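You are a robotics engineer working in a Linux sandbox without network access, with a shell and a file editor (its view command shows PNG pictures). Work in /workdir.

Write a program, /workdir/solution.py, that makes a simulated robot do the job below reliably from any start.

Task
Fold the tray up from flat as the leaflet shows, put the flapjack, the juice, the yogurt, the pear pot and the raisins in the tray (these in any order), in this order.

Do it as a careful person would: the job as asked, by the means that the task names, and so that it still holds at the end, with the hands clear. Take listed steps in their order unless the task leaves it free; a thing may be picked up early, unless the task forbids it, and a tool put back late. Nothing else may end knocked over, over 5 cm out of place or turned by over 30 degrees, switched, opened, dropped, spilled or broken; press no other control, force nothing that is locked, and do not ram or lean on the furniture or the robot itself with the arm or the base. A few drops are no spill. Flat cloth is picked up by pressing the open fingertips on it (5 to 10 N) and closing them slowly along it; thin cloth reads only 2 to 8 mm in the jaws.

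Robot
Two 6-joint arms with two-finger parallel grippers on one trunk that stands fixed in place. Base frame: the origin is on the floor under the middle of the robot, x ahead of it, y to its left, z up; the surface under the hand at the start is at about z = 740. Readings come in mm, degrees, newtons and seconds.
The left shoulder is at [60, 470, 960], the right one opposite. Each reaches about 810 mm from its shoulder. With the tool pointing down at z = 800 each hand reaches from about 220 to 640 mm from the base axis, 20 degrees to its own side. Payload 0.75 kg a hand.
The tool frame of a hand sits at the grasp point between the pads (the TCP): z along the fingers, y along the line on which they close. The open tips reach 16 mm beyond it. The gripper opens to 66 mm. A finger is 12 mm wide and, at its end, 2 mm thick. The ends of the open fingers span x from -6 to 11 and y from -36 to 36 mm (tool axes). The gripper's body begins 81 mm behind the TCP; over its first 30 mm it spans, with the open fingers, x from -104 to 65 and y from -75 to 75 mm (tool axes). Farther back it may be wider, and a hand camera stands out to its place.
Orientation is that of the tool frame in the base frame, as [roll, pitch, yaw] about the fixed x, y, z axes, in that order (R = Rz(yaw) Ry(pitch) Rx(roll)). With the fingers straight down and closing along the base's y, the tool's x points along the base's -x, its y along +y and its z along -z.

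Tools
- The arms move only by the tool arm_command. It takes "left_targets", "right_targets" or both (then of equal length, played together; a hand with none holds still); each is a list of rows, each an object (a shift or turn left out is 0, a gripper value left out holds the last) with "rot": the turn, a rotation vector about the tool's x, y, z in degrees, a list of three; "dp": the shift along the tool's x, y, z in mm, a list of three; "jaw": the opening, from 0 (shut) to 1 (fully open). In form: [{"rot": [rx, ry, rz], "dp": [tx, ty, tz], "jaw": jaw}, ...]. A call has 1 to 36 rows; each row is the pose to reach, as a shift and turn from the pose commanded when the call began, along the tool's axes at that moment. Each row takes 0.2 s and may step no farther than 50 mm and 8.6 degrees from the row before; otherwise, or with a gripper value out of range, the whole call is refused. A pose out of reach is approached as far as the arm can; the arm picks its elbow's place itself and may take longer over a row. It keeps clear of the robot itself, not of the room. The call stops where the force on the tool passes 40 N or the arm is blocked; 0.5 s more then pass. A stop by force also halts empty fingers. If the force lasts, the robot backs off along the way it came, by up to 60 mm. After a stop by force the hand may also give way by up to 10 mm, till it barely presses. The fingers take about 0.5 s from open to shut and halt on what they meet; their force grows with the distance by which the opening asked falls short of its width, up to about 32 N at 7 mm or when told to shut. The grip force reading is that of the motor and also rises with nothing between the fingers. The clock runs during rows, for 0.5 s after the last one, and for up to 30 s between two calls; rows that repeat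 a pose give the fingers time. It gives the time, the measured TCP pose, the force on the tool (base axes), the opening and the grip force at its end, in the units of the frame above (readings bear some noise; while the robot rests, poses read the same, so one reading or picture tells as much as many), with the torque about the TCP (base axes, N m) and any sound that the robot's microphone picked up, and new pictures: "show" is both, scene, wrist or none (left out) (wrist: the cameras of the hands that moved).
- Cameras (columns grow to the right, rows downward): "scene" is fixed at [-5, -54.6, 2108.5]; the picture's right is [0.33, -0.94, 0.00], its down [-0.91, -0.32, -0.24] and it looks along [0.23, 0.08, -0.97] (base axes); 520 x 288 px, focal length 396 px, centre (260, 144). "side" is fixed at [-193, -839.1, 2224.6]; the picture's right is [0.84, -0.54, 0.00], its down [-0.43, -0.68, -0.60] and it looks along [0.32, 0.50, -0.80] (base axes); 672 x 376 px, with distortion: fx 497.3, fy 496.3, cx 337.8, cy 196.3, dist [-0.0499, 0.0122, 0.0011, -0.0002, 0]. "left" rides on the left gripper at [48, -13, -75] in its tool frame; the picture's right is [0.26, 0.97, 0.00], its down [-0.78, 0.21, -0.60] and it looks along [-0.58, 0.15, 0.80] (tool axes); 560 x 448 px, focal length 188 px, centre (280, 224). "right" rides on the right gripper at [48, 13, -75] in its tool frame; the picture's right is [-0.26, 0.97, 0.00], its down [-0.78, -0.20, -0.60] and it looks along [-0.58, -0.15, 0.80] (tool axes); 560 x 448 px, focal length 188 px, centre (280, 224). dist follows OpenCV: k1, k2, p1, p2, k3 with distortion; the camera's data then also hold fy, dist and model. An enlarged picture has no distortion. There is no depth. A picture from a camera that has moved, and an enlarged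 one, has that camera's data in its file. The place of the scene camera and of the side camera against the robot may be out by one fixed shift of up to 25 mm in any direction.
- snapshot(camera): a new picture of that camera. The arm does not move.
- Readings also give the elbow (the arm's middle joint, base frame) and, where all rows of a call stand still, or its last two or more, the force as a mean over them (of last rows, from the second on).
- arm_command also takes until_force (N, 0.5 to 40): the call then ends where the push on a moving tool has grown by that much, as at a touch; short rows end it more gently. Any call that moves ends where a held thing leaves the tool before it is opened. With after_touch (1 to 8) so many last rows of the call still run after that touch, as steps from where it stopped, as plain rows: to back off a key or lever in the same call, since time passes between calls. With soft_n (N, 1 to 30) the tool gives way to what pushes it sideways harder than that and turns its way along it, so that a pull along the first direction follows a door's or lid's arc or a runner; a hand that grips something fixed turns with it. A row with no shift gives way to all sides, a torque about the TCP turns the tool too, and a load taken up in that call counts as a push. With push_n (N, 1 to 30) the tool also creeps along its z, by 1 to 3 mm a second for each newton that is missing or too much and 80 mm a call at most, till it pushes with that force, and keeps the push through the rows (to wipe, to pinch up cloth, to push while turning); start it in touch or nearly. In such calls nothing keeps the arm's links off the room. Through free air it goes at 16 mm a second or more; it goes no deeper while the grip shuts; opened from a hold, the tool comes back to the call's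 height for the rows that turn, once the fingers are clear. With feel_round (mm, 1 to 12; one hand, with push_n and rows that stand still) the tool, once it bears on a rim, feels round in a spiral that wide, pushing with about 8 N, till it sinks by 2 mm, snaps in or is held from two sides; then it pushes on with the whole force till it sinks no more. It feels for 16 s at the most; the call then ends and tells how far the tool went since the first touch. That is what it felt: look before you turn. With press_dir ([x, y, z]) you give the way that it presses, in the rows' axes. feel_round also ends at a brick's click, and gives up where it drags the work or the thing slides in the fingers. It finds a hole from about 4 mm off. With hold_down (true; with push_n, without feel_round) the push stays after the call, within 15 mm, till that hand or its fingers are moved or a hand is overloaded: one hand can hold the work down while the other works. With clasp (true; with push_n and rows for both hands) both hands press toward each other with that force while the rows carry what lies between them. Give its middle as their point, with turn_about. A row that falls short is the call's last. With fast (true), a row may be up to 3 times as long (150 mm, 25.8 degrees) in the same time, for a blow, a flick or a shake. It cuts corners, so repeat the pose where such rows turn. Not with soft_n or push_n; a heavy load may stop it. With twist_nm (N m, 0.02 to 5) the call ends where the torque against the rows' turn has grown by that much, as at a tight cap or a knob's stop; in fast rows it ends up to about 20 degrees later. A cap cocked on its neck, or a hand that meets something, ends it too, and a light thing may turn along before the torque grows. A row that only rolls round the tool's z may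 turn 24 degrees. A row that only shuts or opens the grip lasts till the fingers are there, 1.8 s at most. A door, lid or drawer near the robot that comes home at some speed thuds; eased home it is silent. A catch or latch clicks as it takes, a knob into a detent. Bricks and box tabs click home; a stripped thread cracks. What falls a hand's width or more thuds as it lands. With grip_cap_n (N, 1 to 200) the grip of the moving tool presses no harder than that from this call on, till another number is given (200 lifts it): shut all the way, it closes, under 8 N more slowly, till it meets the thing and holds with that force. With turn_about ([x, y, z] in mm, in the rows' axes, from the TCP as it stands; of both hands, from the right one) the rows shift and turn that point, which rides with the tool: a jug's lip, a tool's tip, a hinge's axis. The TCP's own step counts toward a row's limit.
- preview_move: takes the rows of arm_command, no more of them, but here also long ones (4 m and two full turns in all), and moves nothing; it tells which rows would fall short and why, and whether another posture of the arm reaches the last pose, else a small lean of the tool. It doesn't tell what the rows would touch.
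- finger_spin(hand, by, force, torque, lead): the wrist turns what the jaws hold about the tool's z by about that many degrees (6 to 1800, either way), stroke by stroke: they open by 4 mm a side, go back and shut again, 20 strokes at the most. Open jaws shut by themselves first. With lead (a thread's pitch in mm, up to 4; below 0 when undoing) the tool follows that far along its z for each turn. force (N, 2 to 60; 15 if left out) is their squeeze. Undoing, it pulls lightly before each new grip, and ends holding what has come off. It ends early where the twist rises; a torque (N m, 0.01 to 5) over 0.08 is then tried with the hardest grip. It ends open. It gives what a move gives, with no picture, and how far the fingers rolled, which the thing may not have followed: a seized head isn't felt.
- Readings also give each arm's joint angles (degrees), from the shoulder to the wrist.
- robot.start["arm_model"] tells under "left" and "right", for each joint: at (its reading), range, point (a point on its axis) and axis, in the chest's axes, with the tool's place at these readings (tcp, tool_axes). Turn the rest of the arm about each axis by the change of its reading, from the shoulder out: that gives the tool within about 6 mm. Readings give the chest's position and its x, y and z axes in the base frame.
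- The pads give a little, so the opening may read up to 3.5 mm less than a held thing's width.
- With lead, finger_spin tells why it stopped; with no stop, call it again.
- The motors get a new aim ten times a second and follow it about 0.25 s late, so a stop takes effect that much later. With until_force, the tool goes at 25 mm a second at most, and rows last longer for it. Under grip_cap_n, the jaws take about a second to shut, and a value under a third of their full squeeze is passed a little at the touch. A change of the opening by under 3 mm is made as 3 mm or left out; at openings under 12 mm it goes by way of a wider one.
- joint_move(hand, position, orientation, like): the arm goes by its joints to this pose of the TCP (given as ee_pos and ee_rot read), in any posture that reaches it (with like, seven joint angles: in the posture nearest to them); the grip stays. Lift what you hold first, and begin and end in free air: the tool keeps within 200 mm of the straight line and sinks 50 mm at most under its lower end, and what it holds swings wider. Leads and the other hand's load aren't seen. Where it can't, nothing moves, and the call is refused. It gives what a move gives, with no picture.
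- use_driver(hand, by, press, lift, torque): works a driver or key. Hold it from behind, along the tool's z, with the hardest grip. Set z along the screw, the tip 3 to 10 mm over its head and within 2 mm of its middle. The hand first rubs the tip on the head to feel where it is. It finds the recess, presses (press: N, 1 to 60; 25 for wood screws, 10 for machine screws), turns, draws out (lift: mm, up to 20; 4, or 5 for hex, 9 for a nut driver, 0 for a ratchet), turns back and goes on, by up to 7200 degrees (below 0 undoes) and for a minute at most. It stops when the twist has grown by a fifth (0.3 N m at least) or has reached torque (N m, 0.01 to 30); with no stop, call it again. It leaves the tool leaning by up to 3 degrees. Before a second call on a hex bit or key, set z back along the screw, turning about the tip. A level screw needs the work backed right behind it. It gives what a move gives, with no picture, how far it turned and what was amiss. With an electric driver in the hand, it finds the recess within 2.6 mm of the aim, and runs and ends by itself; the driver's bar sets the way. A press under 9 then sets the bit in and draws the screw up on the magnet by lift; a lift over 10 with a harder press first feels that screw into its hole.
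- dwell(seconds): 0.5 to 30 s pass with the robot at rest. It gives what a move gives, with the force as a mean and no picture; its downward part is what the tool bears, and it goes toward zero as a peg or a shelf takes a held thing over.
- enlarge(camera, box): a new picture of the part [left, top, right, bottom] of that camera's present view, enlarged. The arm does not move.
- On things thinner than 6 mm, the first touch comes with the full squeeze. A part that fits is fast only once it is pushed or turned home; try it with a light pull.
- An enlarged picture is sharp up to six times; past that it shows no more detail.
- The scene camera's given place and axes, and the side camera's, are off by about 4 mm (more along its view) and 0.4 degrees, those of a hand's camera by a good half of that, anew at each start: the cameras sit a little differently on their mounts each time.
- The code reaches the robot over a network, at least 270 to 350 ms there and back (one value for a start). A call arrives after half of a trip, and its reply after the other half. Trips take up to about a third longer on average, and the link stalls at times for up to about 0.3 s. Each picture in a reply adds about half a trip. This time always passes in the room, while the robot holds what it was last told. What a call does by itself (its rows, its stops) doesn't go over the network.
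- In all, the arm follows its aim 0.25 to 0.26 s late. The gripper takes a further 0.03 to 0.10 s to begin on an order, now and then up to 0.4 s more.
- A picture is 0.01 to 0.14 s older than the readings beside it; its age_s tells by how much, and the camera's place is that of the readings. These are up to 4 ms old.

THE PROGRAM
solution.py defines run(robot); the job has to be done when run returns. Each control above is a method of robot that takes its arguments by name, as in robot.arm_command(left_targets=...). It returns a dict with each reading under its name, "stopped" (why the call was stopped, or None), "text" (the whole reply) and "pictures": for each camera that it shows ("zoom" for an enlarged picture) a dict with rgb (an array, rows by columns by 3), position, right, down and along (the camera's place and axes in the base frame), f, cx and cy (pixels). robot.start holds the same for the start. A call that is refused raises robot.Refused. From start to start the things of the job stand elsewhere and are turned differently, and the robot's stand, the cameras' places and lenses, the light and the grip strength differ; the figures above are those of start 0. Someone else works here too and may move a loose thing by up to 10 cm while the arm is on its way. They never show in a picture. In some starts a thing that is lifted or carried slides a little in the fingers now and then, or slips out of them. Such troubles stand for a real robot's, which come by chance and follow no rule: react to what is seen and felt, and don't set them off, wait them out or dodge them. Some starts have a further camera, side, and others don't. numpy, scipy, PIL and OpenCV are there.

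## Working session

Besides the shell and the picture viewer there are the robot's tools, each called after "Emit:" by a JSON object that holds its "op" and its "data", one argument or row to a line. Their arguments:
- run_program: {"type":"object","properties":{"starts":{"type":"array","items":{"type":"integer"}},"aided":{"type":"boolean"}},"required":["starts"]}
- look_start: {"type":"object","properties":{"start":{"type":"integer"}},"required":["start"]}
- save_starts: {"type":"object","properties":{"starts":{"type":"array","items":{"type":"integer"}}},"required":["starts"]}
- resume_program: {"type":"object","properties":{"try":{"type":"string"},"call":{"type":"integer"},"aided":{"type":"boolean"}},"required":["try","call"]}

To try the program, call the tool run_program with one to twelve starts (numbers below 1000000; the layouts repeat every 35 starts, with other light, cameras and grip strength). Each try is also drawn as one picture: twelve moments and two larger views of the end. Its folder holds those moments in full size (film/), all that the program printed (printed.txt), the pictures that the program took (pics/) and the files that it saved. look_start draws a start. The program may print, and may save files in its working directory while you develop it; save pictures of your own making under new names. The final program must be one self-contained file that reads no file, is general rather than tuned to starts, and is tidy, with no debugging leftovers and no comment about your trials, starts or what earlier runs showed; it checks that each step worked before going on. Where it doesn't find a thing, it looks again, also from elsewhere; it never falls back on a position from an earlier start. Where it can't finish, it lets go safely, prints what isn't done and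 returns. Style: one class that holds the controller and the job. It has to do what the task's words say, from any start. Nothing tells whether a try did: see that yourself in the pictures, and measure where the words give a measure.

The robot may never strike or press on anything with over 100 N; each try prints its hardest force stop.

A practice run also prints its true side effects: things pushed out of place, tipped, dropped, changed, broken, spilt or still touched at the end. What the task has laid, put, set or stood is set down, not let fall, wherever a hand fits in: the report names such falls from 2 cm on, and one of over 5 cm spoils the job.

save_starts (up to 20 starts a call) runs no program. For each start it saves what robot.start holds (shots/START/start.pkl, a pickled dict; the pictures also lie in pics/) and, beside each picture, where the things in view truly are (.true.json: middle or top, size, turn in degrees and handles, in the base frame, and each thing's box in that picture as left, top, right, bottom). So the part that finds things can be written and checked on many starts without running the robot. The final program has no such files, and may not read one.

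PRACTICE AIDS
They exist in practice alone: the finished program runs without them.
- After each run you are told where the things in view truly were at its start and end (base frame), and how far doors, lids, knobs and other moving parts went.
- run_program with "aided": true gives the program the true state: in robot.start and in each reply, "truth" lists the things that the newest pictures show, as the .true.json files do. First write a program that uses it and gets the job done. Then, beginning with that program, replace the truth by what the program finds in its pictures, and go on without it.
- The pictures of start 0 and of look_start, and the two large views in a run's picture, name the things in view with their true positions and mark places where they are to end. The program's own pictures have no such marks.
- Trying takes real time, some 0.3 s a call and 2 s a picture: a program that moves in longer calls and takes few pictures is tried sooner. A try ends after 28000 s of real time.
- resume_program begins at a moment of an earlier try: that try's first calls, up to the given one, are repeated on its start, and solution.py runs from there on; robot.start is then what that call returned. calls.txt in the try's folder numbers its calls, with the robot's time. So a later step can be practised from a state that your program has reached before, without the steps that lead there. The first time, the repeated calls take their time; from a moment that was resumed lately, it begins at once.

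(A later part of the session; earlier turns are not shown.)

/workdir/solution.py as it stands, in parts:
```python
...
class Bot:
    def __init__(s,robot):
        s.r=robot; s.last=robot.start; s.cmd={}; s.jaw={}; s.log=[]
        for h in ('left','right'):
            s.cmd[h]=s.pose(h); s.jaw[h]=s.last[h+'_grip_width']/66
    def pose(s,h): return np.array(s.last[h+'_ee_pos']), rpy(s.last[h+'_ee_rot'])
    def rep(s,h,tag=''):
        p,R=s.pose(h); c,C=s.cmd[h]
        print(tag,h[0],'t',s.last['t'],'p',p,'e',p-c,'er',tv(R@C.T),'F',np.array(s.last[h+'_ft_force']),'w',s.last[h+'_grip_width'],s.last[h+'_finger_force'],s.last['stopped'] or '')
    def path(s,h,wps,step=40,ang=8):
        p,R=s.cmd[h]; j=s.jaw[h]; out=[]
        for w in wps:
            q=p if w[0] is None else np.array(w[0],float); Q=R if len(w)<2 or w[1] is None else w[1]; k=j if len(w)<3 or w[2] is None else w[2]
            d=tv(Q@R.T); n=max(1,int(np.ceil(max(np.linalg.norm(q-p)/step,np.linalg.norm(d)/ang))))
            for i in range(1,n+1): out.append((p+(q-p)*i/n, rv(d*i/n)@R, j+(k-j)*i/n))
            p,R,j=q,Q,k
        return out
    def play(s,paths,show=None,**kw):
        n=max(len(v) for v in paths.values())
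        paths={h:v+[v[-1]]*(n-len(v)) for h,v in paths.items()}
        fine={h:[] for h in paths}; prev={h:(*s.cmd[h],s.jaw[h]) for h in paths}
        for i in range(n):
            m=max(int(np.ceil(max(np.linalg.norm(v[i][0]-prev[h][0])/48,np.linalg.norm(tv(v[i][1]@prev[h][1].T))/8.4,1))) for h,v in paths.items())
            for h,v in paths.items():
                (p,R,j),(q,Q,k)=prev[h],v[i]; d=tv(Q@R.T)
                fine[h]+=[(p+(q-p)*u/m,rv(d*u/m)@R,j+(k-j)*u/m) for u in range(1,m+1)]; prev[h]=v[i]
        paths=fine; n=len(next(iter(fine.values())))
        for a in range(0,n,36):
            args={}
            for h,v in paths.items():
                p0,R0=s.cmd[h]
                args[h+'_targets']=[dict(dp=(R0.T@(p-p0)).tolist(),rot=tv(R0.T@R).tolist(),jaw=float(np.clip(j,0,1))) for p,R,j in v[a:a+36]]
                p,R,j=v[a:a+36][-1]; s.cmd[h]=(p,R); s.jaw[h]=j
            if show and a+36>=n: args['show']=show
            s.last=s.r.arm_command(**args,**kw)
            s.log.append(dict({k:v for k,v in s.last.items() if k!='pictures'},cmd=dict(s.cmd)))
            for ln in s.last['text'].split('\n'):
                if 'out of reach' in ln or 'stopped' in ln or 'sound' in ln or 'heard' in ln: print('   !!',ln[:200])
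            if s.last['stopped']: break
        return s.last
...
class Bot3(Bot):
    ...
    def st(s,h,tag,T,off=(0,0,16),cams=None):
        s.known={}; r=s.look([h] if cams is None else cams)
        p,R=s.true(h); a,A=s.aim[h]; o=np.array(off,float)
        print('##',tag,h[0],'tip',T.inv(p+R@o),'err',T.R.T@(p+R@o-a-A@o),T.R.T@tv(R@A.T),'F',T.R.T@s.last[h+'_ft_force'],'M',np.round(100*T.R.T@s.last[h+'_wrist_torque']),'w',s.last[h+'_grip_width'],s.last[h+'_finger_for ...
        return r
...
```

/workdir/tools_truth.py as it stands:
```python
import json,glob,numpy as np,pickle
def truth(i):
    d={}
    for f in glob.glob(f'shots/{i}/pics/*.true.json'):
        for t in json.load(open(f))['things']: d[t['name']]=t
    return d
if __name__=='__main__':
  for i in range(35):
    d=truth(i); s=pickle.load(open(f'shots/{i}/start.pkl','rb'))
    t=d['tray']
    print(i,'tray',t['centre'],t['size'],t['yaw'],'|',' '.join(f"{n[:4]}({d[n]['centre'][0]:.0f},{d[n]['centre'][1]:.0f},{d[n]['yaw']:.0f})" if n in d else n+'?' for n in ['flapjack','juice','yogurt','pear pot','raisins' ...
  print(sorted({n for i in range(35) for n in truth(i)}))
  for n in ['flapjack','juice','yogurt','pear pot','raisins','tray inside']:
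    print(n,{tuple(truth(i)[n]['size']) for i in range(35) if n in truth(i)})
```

```bash
cd /workdir && python3 - <<'EOF'
import pickle, numpy as np
from tools_truth import truth
for i in range(35):
    s=pickle.load(open(f'shots/{i}/start.pkl','rb')); t=truth(i)
    am=s['arm_model']['right']
    j=am['joints'] if isinstance(am,dict) and 'joints' in am else am
    print(i,s['chest position'],t['tray']['foot_top_z'],t['tray']['centre'][:2],t['tray']['yaw'],s['left_ee_pos'],s['right_ee_pos'],round(s['pictures']['right']['f'],1),list(s['pictures']),[k for k in s['pictures']['scene'] if k in('dist',)], s['pictures']['scene']['rgb'].shape[:2],s['pictures']['right']['rgb'].shape[:2])
print(str(am)[:700])
EOF
```

```text
0 [-0.1, -0.1, 959.9] [740.0, 743.0] [395.0, -49.0] -124.0 [339.5, 102.2, 1047.1] [382.1, -168.8, 986.2] 188.5 ['scene', 'right', 'left', 'side'] [] (288, 520) (448, 560)
1 [0.2, 0.1, 960.1] [740.0, 743.0] [399.0, -75.0] -62.0 [349.7, 56.3, 1025.7] [453.5, -304.7, 996.1] 188.5 ['scene', 'right', 'left', 'side'] [] (288, 520) (448, 560)
2 [-0.0, -0.1, 960.0] [740.0, 743.0] [395.0, -61.0] 97.0 [351.7, 36.5, 980.8] [388.6, -315.3, 1025.8] 188.5 ['scene', 'right', 'left', 'side'] [] (288, 520) (448, 560)
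3 [-0.1, -0.0, 959.9] [740.0, 743.0] [478.0, -33.0] 85.0 [350.1, 688.7, 1011.4] [402.7, -236.4, 1027.7] 188.5 ['scene', 'right', 'left', 'side'] [] (288, 520) (448, 560)
4 [-0.1, -0.1, 960.1] [740.0, 743.0] [399.0, 8.0] -87.0 [330.9, 127.0, 986.2] [379.4, -176.1, 979.8] 188.5 ['scene', 'right', 'left', 'side'] [] (288, 520) (448, 560)
5 [-0.2, 0.1, 960.1] [740.0, 743.0] [327.0, -17.0] 116.0 [326.2, 139.1, 1019.9] [306.1, -178.0, 1074.0] 188.5 ['scene', 'right', 'left', 'side'] [] (288, 520) (448, 560)
6 [0.4, -0.1, 960.0] [740.0, 743.0] [443.0, 39.0] 114.0 [333.7, 119.7, 1034.9] [328.9, -716.1, 1046.8] 188.5 ['scene', 'right', 'left', 'side'] [] (288, 520) (448, 560)
7 [0.1, -0.1, 960.0] [740.0, 743.0] [423.0, -91.0] 72.0 [289.8, 5.8, 1049.9] [383.8, -421.7, 997.6] 188.5 ['scene', 'right', 'left', 'side'] [] (288, 520) (448, 560)
8 [-0.0, 0.1, 960.1] [740.0, 743.0] [475.0, -3.0] -95.0 [343.9, 84.6, 1030.3] [302.2, -741.7, 1033.2] 188.5 ['scene', 'right', 'left', 'side'] [] (288, 520) (448, 560)
9 [0.1, -0.1, 960.2] [740.0, 743.0] [331.0, -100.0] 95.0 [288.0, 39.0, 1064.4] [321.7, -267.3, 1058.5] 188.5 ['scene', 'right', 'left', 'side'] [] (288, 520) (448, 560)
10 [0.1, 0.1, 960.0] [740.0, 743.0] [332.0, -153.0] -71.0 [290.1, 11.5, 1057.2] [322.2, -345.2, 1021.2] 188.5 ['scene', 'right', 'left', 'side'] [] (288, 520) (448, 560)
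11 [-0.1, -0.1, 960.1] [740.0, 743.0] [281.0, -92.0] -105.0 [354.3, 5.7, 979.3] [403.4, -321.6, 1049.0] 188.5 ['scene', 'right', 'left', 'side'] [] (288, 520) (448, 560)
12 [0.0, 0.0, 960.1] [740.0, 743.0] [372.0, -11.0] -86.0 [332.2, 123.4, 1002.9] [334.0, -115.6, 983.1] 188.5 ['scene', 'right', 'left', 'side'] [] (288, 520) (448, 560)
13 [-0.0, 0.1, 960.0] [740.0, 743.0] [483.0, -32.0] -88.0 [344.6, 80.3, 966.9] [362.6, -208.1, 1009.5] 188.5 ['scene', 'right', 'left', 'side'] [] (288, 520) (448, 560)
14 [0.2, 0.0, 960.0] [740.0, 743.0] [407.0, -75.0] 75.0 [284.6, 56.2, 1040.1] [356.6, -219.2, 1038.2] 188.5 ['scene', 'right', 'left', 'side'] [] (288, 520) (448, 560)
15 [-0.0, 0.0, 960.2] [740.0, 743.0] [326.0, -91.0] -94.0 [348.3, 62.8, 966.6] [499.3, -469.0, 959.7] 188.5 ['scene', 'right', 'left', 'side'] [] (288, 520) (448, 560)
16 [-0.1, -0.0, 959.8] [740.0, 743.0] [460.0, -167.0] -96.0 [345.5, 79.7, 1028.8] [387.2, -274.3, 1004.7] 188.5 ['scene', 'right', 'left', 'side'] [] (288, 520) (448, 560)
17 [-0.1, -0.2, 959.9] [740.0, 743.0] [372.0, -16.0] 71.0 [287.3, 44.7, 1049.5] [359.7, -213.5, 1002.6] 188.5 ['scene', 'right', 'left', 'side'] [] (288, 520) (448, 560)
18 [0.1, 0.1, 960.3] [740.0, 743.0] [297.0, -120.0] -60.0 [354.9, 0.7, 1002.7] [373.7, -405.6, 1014.1] 188.5 ['scene', 'right', 'left', 'side'] [] (288, 520) (448, 560)
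19 [-0.1, 0.0, 959.9] [740.0, 743.0] [448.0, -37.0] -94.0 [342.2, 91.2, 988.5] [351.6, -227.2, 1072.3] 188.5 ['scene', 'right', 'left', 'side'] [] (288, 520) (448, 560)
20 [0.1, -0.1, 959.9] [740.0, 743.0] [442.0, -29.0] -75.0 [277.2, 86.3, 1068.7] [307.9, -737.9, 1048.3] 188.5 ['scene', 'right', 'left', 'side'] [] (288, 520) (448, 560)
21 [0.2, -0.0, 960.0] [740.0, 743.0] [495.0, 23.0] -75.0 [332.7, 121.6, 995.1] [386.4, -157.9, 977.3] 188.5 ['scene', 'right', 'left', 'side'] [] (288, 520) (448, 560)
22 [0.1, -0.0, 960.0] [740.0, 743.0] [353.0, -89.0] -91.0 [352.0, 40.1, 1033.6] [395.6, -357.3, 1023.7] 188.5 ['scene', 'right', 'left', 'side'] [] (288, 520) (448, 560)
23 [-0.0, 0.1, 959.8] [740.0, 743.0] [402.0, -79.0] 139.0 [353.8, 22.2, 1010.0] [356.3, -292.6, 1028.1] 188.5 ['scene', 'right', 'left', 'side'] [] (288, 520) (448, 560)
24 [0.1, 0.0, 959.9] [740.0, 743.0] [436.0, -202.0] -90.0 [290.4, -10.7, 1046.8] [381.4, -406.0, 1051.5] 188.5 ['scene', 'right', 'left', 'side'] [] (288, 520) (448, 560)
25 [0.0, 0.1, 959.9] [740.0, 743.0] [432.0, -184.0] -74.0 [289.6, 15.4, 1054.3] [360.8, -375.7, 1033.0] 188.5 ['scene', 'right', 'left', 'side'] [] (288, 520) (448, 560)
26 [-0.0, 0.0, 959.9] [740.0, 743.0] [312.0, 46.0] 121.0 [332.9, 119.9, 978.8] [264.5, -119.4, 1071.1] 188.5 ['scene', 'right', 'left', 'side'] [] (288, 520) (448, 560)
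27 [0.0, 0.1, 960.0] [740.0, 743.0] [409.0, -243.0] -57.0 [284.0, -54.4, 943.8] [299.2, -371.8, 1042.1] 188.5 ['scene', 'right', 'left', 'side'] [] (288, 520) (448, 560)
28 [-0.1, 0.2, 960.0] [740.0, 743.0] [427.0, -76.0] -98.0 [352.1, 38.5, 967.0] [399.5, -376.7, 1030.0] 188.5 ['scene', 'right', 'left', 'side'] [] (288, 520) (448, 560)
29 [0.1, 0.0, 960.0] [740.0, 743.0] [452.0, -85.0] -84.0 [340.6, 98.0, 1028.1] [312.8, -164.9, 1075.0] 188.5 ['scene', 'right', 'left', 'side'] [] (288, 520) (448, 560)
30 [0.0, -0.1, 959.9] [740.0, 743.0] [378.0, -102.0] -129.0 [349.9, 51.6, 986.9] [379.2, -372.8, 1066.4] 188.5 ['scene', 'right', 'left', 'side'] [] (288, 520) (448, 560)
31 [0.1, 0.0, 960.0] [740.0, 743.0] [396.0, -55.0] -91.0 [353.1, 28.6, 998.8] [361.8, -298.6, 1005.6] 188.5 ['scene', 'right', 'left', 'side'] [] (288, 520) (448, 560)
32 [0.0, 0.0, 959.9] [740.0, 743.0] [285.0, -130.0] -73.0 [403.4, 581.3, 929.7] [396.0, -414.6, 1017.1] 188.5 ['scene', 'right', 'left', 'side'] [] (288, 520) (448, 560)
33 [0.1, -0.1, 960.0] [740.0, 743.0] [290.0, 9.0] -99.0 [322.9, 146.0, 1026.3] [326.8, -135.9, 1010.0] 188.5 ['scene', 'right', 'left', 'side'] [] (288, 520) (448, 560)
34 [0.0, 0.0, 960.0] [740.0, 743.0] [351.0, -39.0] 74.0 [285.8, 52.8, 1075.4] [425.0, -299.4, 1020.7] 188.5 ['scene', 'right', 'left', 'side'] [] (288, 520) (448, 560)
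{'at': [25.04, 9.17, 0.0, 85.86, 0.02, 85.69, 24.92], 'range': [[-175.0, 175.0], [-104.0, 70.0], [0.0, 0.0], [2.0, 178.0], [-175.0, 175.0], [-105.0, 126.0], [-175.0, 175.0]], 'point': [[60.0, -470.0, -48.1], [60.0, -470.0, 0.0], [60.0, -470.0, 0.0], [156.6, -424.9, 286.7], [337.1, -340.6, 269.1], [427.3, -298.4, 260.4], [426.1, -298.9, 155.6]], 'axis': [[0.0, 0.0, 1.0], [-0.4233, 0.906, 0.0], [0.0, 0.0, 0.0], [-0.4233, 0.906, 0.0], [0.9025, 0.4216, -0.0877], [-0.4232, 0.906, 0.0003], [-0.0115, -0.005, -0.9999]], 'slides': [False, False, False, False, False, False, False], 'tcp': [425.1, -299.4, 60.6], 'tool_axes': [[-0.9999, -0.0012, 0.0108], [-0.0012, 1.0, -0.005], [-0.0107, -0.005, -0.9999
```

```bash
mkdir -p /workdir/src && cd /workdir && cat > src/a_head.py <<'EOF'
"""Folds the roll-end tray up from its flat blank and packs the five foods into it.

Lengths are in mm, angles in degrees, forces in N. The tray frame has its origin on the table
under the middle of the tray's floor, X along the tray to the robot's right and Y away from it.
"""
from types import SimpleNamespace

import cv2
import numpy as np
from scipy.ndimage import map_coordinates
from scipy.optimize import least_squares
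from scipy.spatial.transform import Rotation

TABLE = 740.0
UP = np.array([0.0, 0.0, 1.0])
SIDE = {"right": 1, "left": -1}
OTHER = {"right": "left", "left": "right"}
WALL = {"back": 1, "front": -1}

# The arms: joint ranges, stiffness (N m per degree), and the lag that friction and weight cause.
RANGE = np.array([[-175, 175], [-104, 70], [2, 178], [-175, 175], [-105, 126], [-175, 175]], float)
STIFFNESS = np.array([3.5, 4.6, 4.0, 0.7, 0.65, 0.6])
LAG = np.array([0.18, 1.03, 0.48, 0.15, 0.3, 0.15])
SAG = np.array([0.0, 1.0, 0.3, 0.0, 0.0, 0.0])
LEAST_TURN = np.array([0.08, 0.08, 0.1, 0.2, 0.2, 0.4])
OPENING = 66.0
TIPS = np.array([2.5, 0.0, 16.0])


class Setback(Exception):
    """A step did not work out."""


def sin(a):
    return np.sin(np.radians(a))


def cos(a):
    return np.cos(np.radians(a))


def tan(a):
    return np.tan(np.radians(a))


def bearing(v):
    return float(np.degrees(np.arctan2(v[1], v[0])))


def wrap(a, period=360.0):
    return (a + period / 2) % period - period / 2


def unit(v):
    return np.asarray(v, float) / np.linalg.norm(v)


def turn(vector):
    return Rotation.from_rotvec(vector, degrees=True).as_matrix()


def turn_vector(R):
    return Rotation.from_matrix(R).as_rotvec(degrees=True)


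def about_y(a):
    return np.array([[cos(a), 0, sin(a)], [0, 1, 0], [-sin(a), 0, cos(a)]])


def about_z(a):
    return np.array([[cos(a), -sin(a), 0], [sin(a), cos(a), 0], [0, 0, 1]])


def axes(z, x):
    """The tool orientation with the fingers along z and the camera's side toward x."""
    z = unit(z)
    x = unit(np.asarray(x, float) - z * np.dot(x, z))
    return np.column_stack([x, np.cross(z, x), z])


def forward(hand, q):
    """TCP position and orientation at joint angles q."""
    s = SIDE[hand]
    R = about_z(s * q[0]) @ about_y(q[1])
    p = np.array([60.0, -470.0 * s, 960.0]) + R @ [59.6, 0, 300]
    R = R @ about_y(q[2])
    p = p + 300 * R[:, 2]
    R = R @ about_z(s * q[3]) @ about_y(q[4]) @ about_z(s * q[5])
    return p + 200 * R[:, 2], R


def inverse(hand, p, R):
    """Joint angles, elbow up, for a TCP pose; None where the arm is too short."""
    s = SIDE[hand]
    wrist = p - 200 * R[:, 2] - [60.0, -470.0 * s, 960.0]
    upper, lower, reach = np.hypot(59.6, 300), 300.0, np.linalg.norm(wrist)
    if not 60 < reach < upper + lower:
        return None
    q1 = bearing(wrist)
    slope = bearing((wrist[2], np.hypot(wrist[0], wrist[1])))
    shoulder = np.degrees(np.arccos((upper**2 + reach**2 - lower**2) / (2 * upper * reach)))
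    elbow = np.degrees(np.arccos((lower**2 + reach**2 - upper**2) / (2 * lower * reach)))
    q2 = slope - shoulder - bearing((300, 59.6))
    q3 = slope + elbow - q2
    M = (about_z(q1) @ about_y(q2 + q3)).T @ R
    q5 = np.degrees(np.arccos(np.clip(M[2, 2], -1, 1)))
    return np.array([s * q1, q2, q3, s * bearing(M[:, 2]), q5, s * bearing((-M[2, 0], M[2, 1]))])


def jacobian(hand, q):
    """TCP shift (m) and turn (rad) for one radian of each joint."""
    p, R = forward(hand, q)
    moved = [forward(hand, q + 0.01 * step) for step in np.eye(6)]
    return np.array([np.r_[(a - p) / 1000 / np.radians(0.01), turn_vector(A @ R.T) / 0.01] for a, A in moved]).T


def goal(tip=None, R=None, jaw=None, push=None):
    """A waypoint: place of the steered point, orientation, opening, force. None keeps the last."""
    return tip, R, jaw, push

EOF
cat > src/c_motion.py <<'EOF'

class TrayPacker:
    def __init__(self, robot):
        self.robot = robot
        self.reply = robot.start
        self.arms = {}
        for hand in SIDE:
            self.arms[hand] = SimpleNamespace(offsets=np.zeros(6), bias=-SAG, point=TIPS,
                                              jaw=self.reply[hand + "_grip_width"])
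            self.resync(hand)
        self.tray = None
        self.setup()

    # ---------------------------------------------------------------- moving the arms

    def read_pose(self, hand):
        return (np.array(self.reply[hand + "_ee_pos"], float),
                Rotation.from_euler("xyz", self.reply[hand + "_ee_rot"], degrees=True).as_matrix())

    def read_joints(self, hand):
        q = inverse(hand, *self.read_pose(hand))
        return np.delete(self.reply[hand + "_joint angles"], 2) if q is None else q

    def true_pose(self, hand):
        return forward(hand, self.read_joints(hand) + self.arms[hand].offsets)

    def tip(self, hand):
        """Where the steered point of the hand is."""
        p, R = self.true_pose(hand)
        return p + R @ self.arms[hand].point

    def resync(self, hand, commanded=None):
        arm = self.arms[hand]
        arm.commanded = commanded or self.read_pose(hand)
        arm.aim = self.true_pose(hand)
        arm.joints = self.read_joints(hand)
        arm.heading = np.zeros(6)
        arm.push = np.zeros(3)

    def solve(self, hand, p, R, margin=2.0):
        """The joint readings at which the TCP truly has this pose; None where out of range."""
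        q = inverse(hand, p, R)
        if q is None:
            return None
        q = q - self.arms[hand].offsets
        return q if np.all(q > RANGE[:, 0] + margin) and np.all(q < RANGE[:, 1] - margin) else None

    def jump(self, hand, tip, R):
        """Joint move through free air, which also settles what pose is commanded."""
        q = self.solve(hand, tip - R @ TIPS, R)
        if q is None:
            raise Setback(f"the {hand} hand cannot reach {np.round(tip)}")
        p, R = forward(hand, q)
        self.reply = self.robot.joint_move(
            hand=hand, position=p.tolist(), like=np.insert(q, 2, 0.0).tolist(),
            orientation=Rotation.from_matrix(R).as_euler("xyz", degrees=True).tolist())
        self.resync(hand, None if self.reply["stopped"] else (p, R))
        if self.reply["stopped"]:
            raise Setback(f"the {hand} arm was stopped: {self.reply['stopped']}")

    def trace(self, hand, goals, step, angle):
        """Cuts the way through the goals into rows of TCP pose, opening and force."""
        arm = self.arms[hand]
        now = (arm.aim[0] + arm.aim[1] @ arm.point, arm.aim[1], arm.jaw, arm.push)
        rows = []
        for wanted in goals:
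            then = [old if new is None else np.asarray(new, float) for old, new in zip(now, wanted)]
            spin = turn_vector(then[1] @ now[1].T)
            n = int(np.ceil(max(np.linalg.norm(then[0] - now[0]) / step, np.linalg.norm(spin) / angle,
                                np.linalg.norm(then[3] - now[3]) / 5, 1) - 1e-6))
            for u in np.arange(1, n + 1) / n:
                tip, jaw, push = (now[i] + u * (then[i] - now[i]) for i in (0, 2, 3))
                R = turn(u * spin) @ now[1]
                rows.append((tip - R @ arm.point, R, float(jaw), push))
            now = then
        return rows

    def lead(self, hand, rows, free):
        """The poses to command so that the soft, sticky joints follow the rows with their force."""
        arm = self.arms[hand]
        joints, heading = self.read_joints(hand) if free else arm.joints, arm.heading
        commands = []
        for p, R, jaw, push in rows:
            q = self.solve(hand, p, R)
            if q is None:
                raise Setback(f"the {hand} hand cannot reach {np.round(p)}")
            if push.any():
                q = q + jacobian(hand, q).T @ np.r_[push, np.cross(R @ arm.point, push) / 1000] / STIFFNESS
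            change = q - joints
            turning = (change * heading > 0) | (np.abs(change) > LEAST_TURN)
            heading, joints = np.where(turning, np.sign(change), heading), np.where(turning, q, joints)
            commands.append((*forward(hand, joints + arm.bias + LAG * heading), jaw))
        return commands, joints, heading

    def send(self, commands, **options):
        """Plays the commanded poses of one or both hands in rows and calls of the allowed size."""
        last = {hand: (*self.arms[hand].commanded, self.arms[hand].jaw) for hand in commands}
        rows = []
        for i in range(max(map(len, commands.values()))):
            ahead = {hand: poses[min(i, len(poses) - 1)] for hand, poses in commands.items()}
            spins = {hand: turn_vector(ahead[hand][1] @ last[hand][1].T) for hand in ahead}
            n = int(np.ceil(max(max(np.linalg.norm(ahead[hand][0] - last[hand][0]) / 48,
                                    np.linalg.norm(spins[hand]) / 8.4, 1) for hand in ahead)))
            for u in np.arange(1, n + 1) / n:
                rows.append({hand: (p + u * (ahead[hand][0] - p), turn(u * spins[hand]) @ R,
                                    jaw + u * (ahead[hand][2] - jaw)) for hand, (p, R, jaw) in last.items()})
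            last = ahead
        for first in range(0, len(rows), 36):
            batch, targets = rows[first:first + 36], {}
            for hand in commands:
                p0, R0 = self.arms[hand].commanded
                targets[hand + "_targets"] = [
                    {"dp": (R0.T @ (p - p0)).tolist(), "rot": turn_vector(R0.T @ R).tolist(),
                     "jaw": float(np.clip(jaw / OPENING, 0, 1))} for p, R, jaw in (row[hand] for row in batch)]
            self.reply = self.robot.arm_command(**targets, **options)
            self.heard += self.reply["text"]
            for hand in commands:
                self.arms[hand].commanded, self.arms[hand].jaw = batch[-1][hand][:2], batch[-1][hand][2]
            if self.reply["stopped"] or "out of reach" in self.reply["text"]:
                return False
        return True

    def move_together(self, goals, free=False, step=30.0, angle=6.0, **options):
        """Moves hands through their goals. In free air the miss at the end trims later moves."""
        rows = {hand: self.trace(hand, way, step, angle) for hand, way in goals.items()}
        plans = {hand: self.lead(hand, rows[hand], free) for hand in rows}
        if not self.send({hand: plan[0] for hand, plan in plans.items()}, **options):
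            for hand in SIDE if self.reply["stopped"] else rows:
                self.resync(hand)
            raise Setback(f"a move ended early: {self.reply['stopped'] or 'out of reach'}")
        for hand, (_, joints, heading) in plans.items():
            arm = self.arms[hand]
            arm.aim, arm.push, arm.joints, arm.heading = rows[hand][-1][:2], rows[hand][-1][3], joints, heading
            if free:
                arm.joints = self.read_joints(hand)
                arm.bias = arm.bias + 0.5 * np.clip(joints - arm.joints, -1, 1) * (heading != 0)

    def move(self, hand, *goals, **options):
        self.move_together({hand: goals}, **options)

    def steer(self, hand, R=None, toward=None, opening=OPENING):
        """Makes goals refer to the fingertip on the side `toward`, else to the point between the tips."""
        self.arms[hand].point = TIPS if R is None else TIPS + [0, np.sign(R[:, 1] @ toward) * opening / 2, 0]

    def aimed(self, hand):
        arm = self.arms[hand]
        return arm.aim[0] + arm.aim[1] @ arm.point

    def wait(self, seconds):
        self.reply = self.robot.dwell(seconds=seconds)

EOF
cat > src/e_fold.py <<'EOF'

    # ---------------------------------------------------------------- folding the tray

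    def spot(self, hand, x, y, z):
        """A point of the tray frame, with x counted toward the hand's own end."""
        return self.tray.centre + self.way(hand, x, y, z)

    def way(self, hand, x, y, z):
        return about_z(self.tray.yaw) @ [SIDE[hand] * x, y, z]

    def stance(self, hand, lean_x=0.0, lean_y=0.0, camera=0.0):
        """The tool leaning toward the hand's own end and toward Y, its camera at that bearing."""
        return axes(-self.way(hand, tan(lean_x), tan(lean_y), 1), self.way(hand, cos(camera), sin(camera), 0))

    def hold_down(self, hand, y=0.0):
        """Presses the tray's floor on the table, the hand leaning away from the other end."""
        R = self.stance(hand, 25, 0, 180)
        self.steer(hand)
        self.jump(hand, self.spot(hand, 40, y, 170), R)
        self.move(hand, goal(self.spot(hand, 0, y, 60), R, 24), goal(self.spot(hand, 0, y, 14)), free=True)
        self.move(hand, goal(self.spot(hand, 0, y, 5)), goal(push=-19 * UP), step=3)

    def let_go(self, hand):
        self.move(hand, goal(push=np.zeros(3)), goal(self.aimed(hand) + 60 * UP))
        self.move(hand, goal(self.aimed(hand) + self.way(hand, 90, 0, 110)), free=True)

    def peel(self, hand, pivot, edge, y, rise, tool_rise):
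        """Lifts a flat panel by the friction of one pad on its edge, far enough to leave it raised."""
        out, R = self.way(hand, 1, 0, 0), self.stance(hand, 3.5, 0, -90)
        self.steer(hand, R, out)
        self.move(hand, goal(self.spot(hand, edge + 8, y, 100), R, OPENING), goal(self.spot(hand, edge + 8, y, 14)), free=True)
        self.move(hand, goal(self.spot(hand, edge + 8, y, 6)), free=True)
        self.move(hand, goal(self.spot(hand, edge + 6, y, -2)), goal(self.spot(hand, edge, y, -2)), goal(push=-4 * out), step=3)
        self.note("peel in", hand)
        axis, hinge = np.cross(out, UP), self.spot(hand, pivot, y, 1.4)
        arc = [goal(hinge + turn(a * axis) @ ((edge - pivot) * out - 1.5 * UP), turn(a * tool_rise / rise * axis) @ R,
                    push=-4 * turn(a * axis) @ out) for a in np.linspace(0, rise, 13)[1:]]
        self.move(hand, *arc)
        self.note("peel up", hand)
        self.move(hand, goal(push=np.zeros(3)), goal(self.aimed(hand) + 20 * out + 15 * UP), goal(self.aimed(hand) + 20 * out + 60 * UP))

    def start_wall(self, hand, s):
        """Pinches the raised ear across its edges and turns it, and the wall with it, about the wall's crease."""
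        R = self.stance(hand, camera=-2.5 * s)
        self.steer(hand)
        self.move(hand, goal(self.spot(hand, 150, 101.5 * s, 70), R, OPENING), goal(self.spot(hand, 150, 101.5 * s, 30)), free=True)
        self.move(hand, goal(self.spot(hand, 150, 101.5 * s, 4.5)), goal(jaw=0), goal(), goal(), step=6)
        self.note("pinch", hand)
        hinge, grip = self.spot(hand, 150, 76.5 * s, 1.4), self.aimed(hand)
        axis = np.cross(self.way(hand, 0, s, 0), UP)
        arc = [goal(hinge + turn(a * axis) @ (grip - hinge), turn(a * axis) @ R) for a in np.linspace(0, 50, 16)]
        self.move(hand, *arc[1:])
        self.note("turned", hand)
        self.move(hand, goal(jaw=56), goal(), *arc[14:5:-1], goal(arc[6][0] + 70 * UP))

    def raise_wall(self, hand, s, start):
        """Pushes the wall upright, straightens its ear, which would block it, and folds it well over."""
        def behind(a):
            r, below = (53.3, 12) if a < 80 else (41, 0)
            y, z = 76.5 + r * cos(a) + 1.5 * sin(a), 1.4 + r * sin(a) - 1.5 * cos(a)
            return goal(self.spot(hand, 92, s * (y - below / 6), max(z - below, 5)),
                        push=self.way(hand, 0, -s * sin(a), min(cos(a), 0)) * np.interp(a, [90, 130], [0, 3]))
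        R = self.stance(hand, 18, 8 * s)
        self.steer(hand, R, self.way(hand, 0, s, 0))
        outside = 76.5 + 53.3 * cos(start) + 13
        self.move(hand, goal(self.spot(hand, 92, s * outside, 85), R, OPENING),
                  goal(self.spot(hand, 92, s * outside, max(53.3 * sin(start) - 14, 6))), free=True)
        self.note("behind", hand)
        self.move(hand, *map(behind, np.arange(start, 88, 8)), behind(88), step=15)
        self.note("upright", hand)
        fork = [goal(self.spot(hand, 95, s * np.interp(a, [0, 60], [80, 84]), 41), self.stance(hand, 12, 0, s * a)) for a in (20, 60, 100)]
        self.move(hand, *fork)
        self.note("fork", hand)
        self.move(hand, *fork[1::-1], goal(behind(88)[0], self.stance(hand, 18, 12 * s)))
        self.move(hand, *map(behind, np.linspace(96, 148, 8)), step=15)
        self.note("over", hand)
        self.wait(10)
        self.move(hand, *map(behind, np.linspace(140, 60, 9)), goal(self.spot(hand, 110, s * 110, 110)), step=15)

    def fold_ear(self, hand, s):
        """Sweeps the ear of a standing wall far enough round that it stays across the tray."""
        def beside(a):
            return goal(self.spot(hand, 110 + 52 * cos(a), s * (82 - 52 * sin(a)), 32))
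        self.steer(hand)
        self.move(hand, goal(beside(-38)[0] + 70 * UP, self.stance(hand, 20), 0), beside(-38), free=True)
        self.move(hand, *map(beside, np.linspace(-25, 130, 14)))
        self.note("ear over", hand)
        self.wait(2)
        self.move(hand, *map(beside, np.linspace(120, 55, 6)), goal(beside(55)[0] + 70 * UP))

    def raise_end(self, hand):
        """Slides the fingertips under the end flap and pushes its outer wall upright."""
        def behind(a):
            return goal(self.spot(hand, 113.2 + 40 * cos(a) + 5 * sin(a), 0, max(1.4 + 40 * sin(a), 5)))
        self.steer(hand)
        self.move(hand, goal(self.spot(hand, 245, 0, 70), self.stance(hand, 48), 40), goal(self.spot(hand, 240, 0, 12)), free=True)
        self.move(hand, goal(self.spot(hand, 236, 0, 4)), goal(self.spot(hand, 215, 0, 4)), goal(self.spot(hand, 175, 0, 5)), step=8)
        self.note("under", hand)
        self.move(hand, behind(0), step=8)
        self.note("under2", hand)
        self.move(hand, *map(behind, np.linspace(10, 96, 11)))
        self.note("end up", hand)
        self.wait(5)
        self.move(hand, *map(behind, np.linspace(85, 35, 6)), goal(self.spot(hand, 235, 0, 35)), goal(self.spot(hand, 245, 0, 130)))

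    def roll_end(self, hand):
        """Rolls the inner wall over the ears with one finger while the other backs the outer wall."""
        def fingers(x, z, lean, opening):
            R = self.stance(hand, lean, 0, -90)
            return goal(self.spot(hand, x + opening / 2 * cos(lean), 0, z - opening / 2 * sin(lean)), R, opening)
        self.steer(hand)
        self.move(hand, fingers(215, 125, 50, 66), fingers(205, 72, 50, 66), free=True)
        self.move(hand, fingers(160, 72, 50, 66), fingers(135, 80, 50, 66), fingers(110, 85, 50, 66), step=15)
        self.note("roll0", hand)
        self.move(hand, fingers(90, 84, 50, 66), fingers(75, 76, 50, 64), step=10)
        self.note("roll1", hand)
        self.move(hand, fingers(72, 66, 41, 58), fingers(70, 54, 29, 52), step=8, angle=4)
        self.note("roll2", hand)
        self.move(hand, fingers(72, 42, 17, 46), fingers(77, 31, 7, 39), step=8, angle=4)
        self.note("roll3", hand)
        self.move(hand, fingers(85, 21, 0, 30), fingers(92, 16, 0, 22), step=6, angle=4)
        self.note("roll4", hand)
        self.move(hand, goal(self.spot(hand, 110, 0, 14), jaw=0), goal(), goal(), goal(), step=4)
        self.note("pinched", hand)
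        self.move(hand, goal(jaw=40), goal(), goal(self.spot(hand, 108, 0, 110)))
EOF
cat > dev/hooks.py <<'EOF'


# ======================================================================= development hooks
import pickle, os, sys
from scipy.spatial import cKDTree
np.set_printoptions(precision=1, suppress=True, linewidth=200)
CAL={31:{'right':[0.52,0.87,-1.27,-2.19,1.68,2.36],'left':[0.27,0.54,-1.13,-1.75,1.87,-1.23]},
     4:{'right':[-1.99,-0.6,0.45,4.73,0.25,2.78],'left':[1.58,-0.89,1.71,-1.86,-3.89,-4.34]}}
def _box(lo,hi,d=9):
    g=np.stack(np.meshgrid(*[np.linspace(a,b,max(2,int((b-a)/d)+1)) for a,b in zip(lo,hi)]),-1).reshape(-1,3)
    return g[np.any((g==lo)|(g==hi),1)]
def _cloud(hand,jaw):
    P=[_box((-20,-76,-100),(20,76,-75)),_box((-25,-30,-200),(25,30,-100)),_box((-104,-22,-150),(-60,22,-105)),_box((-60,-12,-140),(-25,12,-115)),
       _box((40,0,-100),(65,26,-72))*[1,SIDE[hand],1]]
    for z in np.linspace(16,-75,12):
        w=min(5.5+(16-z)*.32,22); t=min(2+(16-z)*.44,30)
        P+=[np.array([[2.5+a*w,s*(jaw/2+b*t),z] for a in(-1,0,1) for b in(0,1) for s in(1,-1)])]
    return np.vstack(P)
def _body(hand,p,R,jaw):
    q=inverse(hand,p,R); s=SIDE[hand]; A=about_z(s*q[0])@about_y(q[1]); e=np.array([60,-470*s,960.])+A@[59.6,0,300]; w=p-200*R[:,2]
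    ring=np.array([[cos(a),sin(a),0] for a in range(0,360,45)])*27@(A@about_y(q[2])).T
    return np.vstack([p+_cloud(hand,jaw)@R.T]+[e+(w-e)*u+ring for u in np.linspace(0,1.05,25)])
def short(n): return ''.join(w[0] for w in n.replace('tray ','').split())
class Counter:
    def __init__(s,r,n): s.r=r; s.n=n; s.start=r.start; s.Refused=r.Refused
    def __getattr__(s,k):
        def f(**kw):
            s.n+=1; rep=getattr(s.r,k)(**kw)
            for ln in rep.get('text','').split('\n'):
                if any(w in ln for w in('out of reach','stopped','sound','heard','click')): print('   !!',s.n,ln[:220])
            return rep
        return f
class Dev(TrayPacker):
    quiet=False
    def setup(s): 
        if hasattr(TrayPacker,'setup'): super().setup()
        s.heard=''; s.known={}; s.worst={}
    def cheat_cal(s,st):
        for h in SIDE: s.arms[h].offsets=np.array(CAL[st][h]); s.resync(h)
    def truth(s,*cams):
        out={}
        for c in cams: out.update({t['name']:t for t in s.robot.snapshot(camera=c).get('truth',[])})
        s.known.update(out); return out
    def cheat_tray(s,*cams):
        t=s.truth(*cams) if cams else {t['name']:t for t in s.robot.start['truth']}
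        if 'tray' not in t: t=s.truth('side','scene')
        t=t['tray']; s.flip=abs(wrap(t['yaw']+90))>90
        s.tray=SimpleNamespace(centre=np.array([*t['centre'][:2],TABLE]),yaw=wrap(t['yaw']+90,180)-90)
    def note(s,tag,hand):
        if s.quiet: return
        t=s.truth(hand); A=about_z(s.tray.yaw).T; m=np.array([SIDE[hand],1,1])
        tr=t.get('tray')
        print(f'{s.robot.n:3d} {tag:9s}',hand[0],'tip',m*(A@(s.tip(hand)-s.tray.centre)),'err',m*(A@(s.tip(hand)-s.aimed(hand))),'F',m*(A@s.reply[hand+'_ft_force']),'w',s.reply[hand+'_grip_width'],
              ' '.join(f"{short(n)}={v['now']:.0f}" for n,v in sorted(t.items()) if abs(v.get('now',0))>1),(tr['centre'],tr['yaw'],tr['tilt']) if tr else '')
    def lead(s,hand,rows,free):
        o=OTHER[hand]; tree=cKDTree(_body(o,*s.arms[o].aim,s.arms[o].jaw)); who=sys._getframe(2).f_code.co_name
        f=sys._getframe(1)
        while f.f_code.co_name in('move','move_together','<dictcomp>'): f=f.f_back
        who=f.f_code.co_name
        for p,R,j,_ in rows:
            q=inverse(hand,p,R)
            if q is None: continue
            B=_body(hand,p,R,j); d=tree.query(B)[0].min(); far=B[np.linalg.norm(B-p-R@TIPS,axis=1)>60]
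            plate=np.min(np.hypot(np.maximum(B[:,0]-170,0),np.maximum(B[:,2]-833,0)))
            v=np.array([d,far[:,2].min()-TABLE,plate,np.min(np.minimum(q-RANGE[:,0],RANGE[:,1]-q)),q[4],606-np.linalg.norm(p-200*R[:,2]-[60,-470*SIDE[hand],960])])
            k=(who,hand); s.worst[k]=np.minimum(s.worst.get(k,v),v)
        return super().lead(hand,rows,free)
    def report(s):
        print('clearances: hands table plate joint q5 reach')
        for k,v in s.worst.items(): print('  ',k,np.round(v))
    def save(s,name):
        d={k:v for k,v in s.__dict__.items() if k not in('robot','reply')}; d['reply']={k:v for k,v in s.reply.items() if k!='pictures'}
        pickle.dump((s.robot.n,d),open(f'ck_{name}.pkl','wb')); print('== checkpoint',name,'call',s.robot.n)
    def load(s,run,name):
        s.robot.n,d=pickle.load(open(f'/workdir/runs/{run}/ck_{name}.pkl','rb')); s.__dict__.update(d); s.worst={}
    def view(s,*cams,half=260):
        for c in cams:
            pic=s.robot.start['pictures'].get(c) or s.robot.snapshot(camera=c)['pictures'][c]; d=s.tray.centre+30*UP-pic['position']; z=d@pic['along']
            u,v=pic['cx']+pic['f']*(d@pic['right'])/z,pic['cy']+pic['f']*(d@pic['down'])/z; k=half*pic['f']/z; H,W=pic['rgb'].shape[:2]
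            s.robot.enlarge(camera=c,box=[int(max(0,u-k*W/H)),int(max(0,v-k)),int(min(W,u+k*W/H)),int(min(H,v+k))])
def run(robot):
    job=Dev(Counter(robot,0))
    try: exp(job)
    except Setback as e: print('SETBACK',e)
    finally:
        if os.environ.get('FAKE'): job.report()
EOF
cat > dev/fake.py <<'EOF'
import os,sys; os.environ['FAKE']='1'
import numpy as np, pickle
sys.path.insert(0,'/workdir'); os.chdir('/tmp')
import solution as S
from scipy.spatial.transform import Rotation
class Fake:
    class Refused(Exception): pass
    def __init__(s):
        s.start=pickle.load(open('/workdir/shots/31/start.pkl','rb')); s.st=dict(s.start); s.st['text']=''
        s.T=[dict(name='tray',centre=[float(os.environ.get('X',395)),float(os.environ.get('Y',-45)),741],yaw=float(os.environ.get('A',-90)),tilt=0)]; s.start['truth']=s.T; s.t=0
    def put(s,h,p,R): s.st[h+'_ee_pos']=list(p); s.st[h+'_ee_rot']=list(Rotation.from_matrix(R).as_euler('xyz',degrees=True))
    def joint_move(s,hand,position,orientation,like): s.put(hand,position,Rotation.from_euler('xyz',orientation,degrees=True).as_matrix()); s.cmd=getattr(s,'cmd',{}); s.cmd[hand]=(np.array(position),Rotation.from_euler('xyz',orientation,degrees=True).as_matrix()); s.t+=3; return dict(s.st)
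    def arm_command(s,**kw):
        for h in('left','right'):
            if h+'_targets' in kw:
                r=kw[h+'_targets'][-1]; p,R=s.cmd[h]; s.cmd[h]=(p+R@r['dp'],R@S.turn(r['rot'])); s.put(h,*s.cmd[h]); n=len(kw[h+'_targets'])
        s.t+=.2*n+.9; return dict(s.st)
    def dwell(s,seconds): s.t+=seconds; return dict(s.st)
    def snapshot(s,camera): return dict(truth=s.T,pictures=s.start['pictures'],text='')
    def enlarge(s,**k): return {}
S.Dev.quiet=True; f=Fake(); S.run(f); print('time',f.t)
EOF
cat > mk.sh <<'EOF'
#!/bin/bash
cd /workdir
if [ "$1" = final ]; then cat src/*.py > solution.py; else cat src/*.py dev/hooks.py dev/$1.py > solution.py; fi
python3 -c "import ast;ast.parse(open('solution.py').read())"
EOF
cat > dev/f1.py <<'EOF'
def exp(j):
    j.cheat_cal(31); j.cheat_tray(); h='right'
    j.jump(h,j.spot(h,200,0,200),j.stance(h,0,0,-90))
    for s in (1,-1):
        j.hold_down('left',-20*s); j.cheat_tray(h)
        j.peel(h,110,182.5,97*s,45,30); j.cheat_tray(h)
        j.start_wall(h,s); j.cheat_tray(h); j.note('started',h); j.save(f'started{s}')
        j.raise_wall(h,s,20); j.note('raised',h)
        j.move(h,goal(j.spot(h,200,0,160),j.stance(h,10,0,-45)),free=True)
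        if s==1: j.let_go('left')
    j.save('walls')
    for s in (1,-1): j.cheat_tray(h); j.fold_ear(h,s); j.note('ear',h)
    j.move(h,goal(j.spot(h,220,0,170)),free=True); j.let_go('left'); j.cheat_tray(h); j.hold_down('right'); h='left'
    for s in (1,-1): j.cheat_tray(h); j.fold_ear(h,s); j.note('ear',h)
    j.save('ears'); j.view('side','scene')
    if not os.environ.get('FAKE'): return
    j.peel(h,169.7,224.5,0,55,25); j.raise_end(h); j.roll_end(h)
    j.move(h,goal(j.spot(h,220,0,170)),free=True); j.let_go('right'); j.hold_down('left'); h='right'
    j.peel(h,169.7,224.5,0,55,25); j.raise_end(h); j.roll_end(h)
EOF
./mk.sh f1 && python3 dev/fake.py
```

```text
== checkpoint started1 call 16
== checkpoint started-1 call 41
== checkpoint walls call 49
SETBACK the left hand cannot reach [441.  71. 907.]
clearances: hands table plate joint q5 reach
   ('hold_down', 'left') [130.  41. 129.  13.  40.  54.]
   ('peel', 'right') [42. 30. 66.  8. 31. 23.]
   ('start_wall', 'right') [23. 12. 47. 18. 25. 38.]
   ('raise_wall', 'right') [49. 30. 30.  8. 14. 59.]
   ('exp', 'right') [ 96. 139. 111.  35.  33.  94.]
   ('let_go', 'left') [125.  41. 129.  13.  40.  54.]
   ('fold_ear', 'right') [ 47.  79.  40.  28.  23. 106.]
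   ('hold_down', 'right') [ 67.  41. 149.  27.  34. 133.]
   ('fold_ear', 'left') [ 87.  79. 226.  -4.  54.  63.]
time 176.69999999999993
```

```bash
cd /workdir && python3 - <<'EOF'
s=open('src/e_fold.py').read()
s=s.replace('''    def let_go(self, hand):
        self.move(hand, goal(push=np.zeros(3)), goal(self.aimed(hand) + 60 * UP))
        self.move(hand, goal(self.aimed(hand) + self.way(hand, 90, 0, 110)), free=True)
''','''    def let_go(self, hand):
        self.move(hand, goal(push=np.zeros(3)), goal(self.aimed(hand) + 60 * UP),
                  goal(self.aimed(hand) + self.way(hand, 120, 0, 190)))
        self.stand_by(hand)

    def stand_by(self, hand):
        """Brings the hand to its place above its end of the tray, from where its camera sees it."""
        self.steer(hand)
        self.jump(hand, self.spot(hand, 210, 0, 170), self.stance(hand, 10))
''')
s=s.replace("goal(self.spot(hand, 0, y, 60), R, 24), goal(self.spot(hand, 0, y, 14))","goal(self.spot(hand, 5, y, 60), R, 24), goal(self.spot(hand, 5, y, 14))").replace("goal(self.spot(hand, 0, y, 5))","goal(self.spot(hand, 5, y, 5))")
open('src/e_fold.py','w').write(s)
EOF
cat > dev/f1.py <<'EOF'
def exp(j):
    j.cheat_cal(31); j.cheat_tray(); h='right'
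    j.stand_by(h)
    for s in (1,-1):
        j.hold_down('left',-20*s); j.cheat_tray(h)
        j.peel(h,110,182.5,97*s,45,30); j.cheat_tray(h)
        j.start_wall(h,s); j.cheat_tray(h); j.note('started',h); j.save(f'started{s}')
        j.raise_wall(h,s,20); j.note('raised',h)
        j.stand_by(h)
        if s==1: j.let_go('left')
    j.save('walls')
    for s in (1,-1): j.cheat_tray(h); j.fold_ear(h,s); j.note('ear',h)
    j.stand_by(h); j.let_go('left'); j.cheat_tray(h); j.hold_down('right'); h='left'
    for s in (1,-1): j.cheat_tray(h); j.fold_ear(h,s); j.note('ear',h)
    j.stand_by(h); j.save('ears'); j.view('side','scene')
    if not os.environ.get('FAKE'): return
    j.peel(h,169.7,224.5,0,55,25); j.raise_end(h); j.roll_end(h)
    j.stand_by(h); j.let_go('right'); j.hold_down('left'); h='right'
    j.peel(h,169.7,224.5,0,55,25); j.raise_end(h); j.roll_end(h)
EOF
./mk.sh f1 && python3 dev/fake.py
```

```text
== checkpoint started1 call 16
== checkpoint started-1 call 41
== checkpoint walls call 49
== checkpoint ears call 77
clearances: hands table plate joint q5 reach
   ('hold_down', 'left') [150.  41. 129.  14.  39.  58.]
   ('peel', 'right') [44. 30. 66.  8. 31. 23.]
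   ('start_wall', 'right') [28. 12. 47. 18. 25. 38.]
   ('raise_wall', 'right') [52. 30. 30.  8. 14. 59.]
   ('let_go', 'left') [166.  41. 129.  14.  39.  57.]
   ('fold_ear', 'right') [ 48.  79.  40.  28.  23. 106.]
   ('hold_down', 'right') [150.  41. 149.  28.  34. 137.]
   ('fold_ear', 'left') [48. 79. 40. 20. 26. 63.]
   ('peel', 'left') [ 44.  30. 162.  19.  45.  65.]
   ('raise_end', 'left') [ 88.  16. 142.  29.  21.  92.]
   ('roll_end', 'left') [ 10.  30. 163.  21.  33.  67.]
   ('let_go', 'right') [166.  41. 149.  28.  34. 137.]
   ('raise_end', 'right') [ 88.  16. 142.  24.  22. 156.]
   ('roll_end', 'right') [ 10.  30. 163.  32.  35. 131.]
time 333.5000000000001
```

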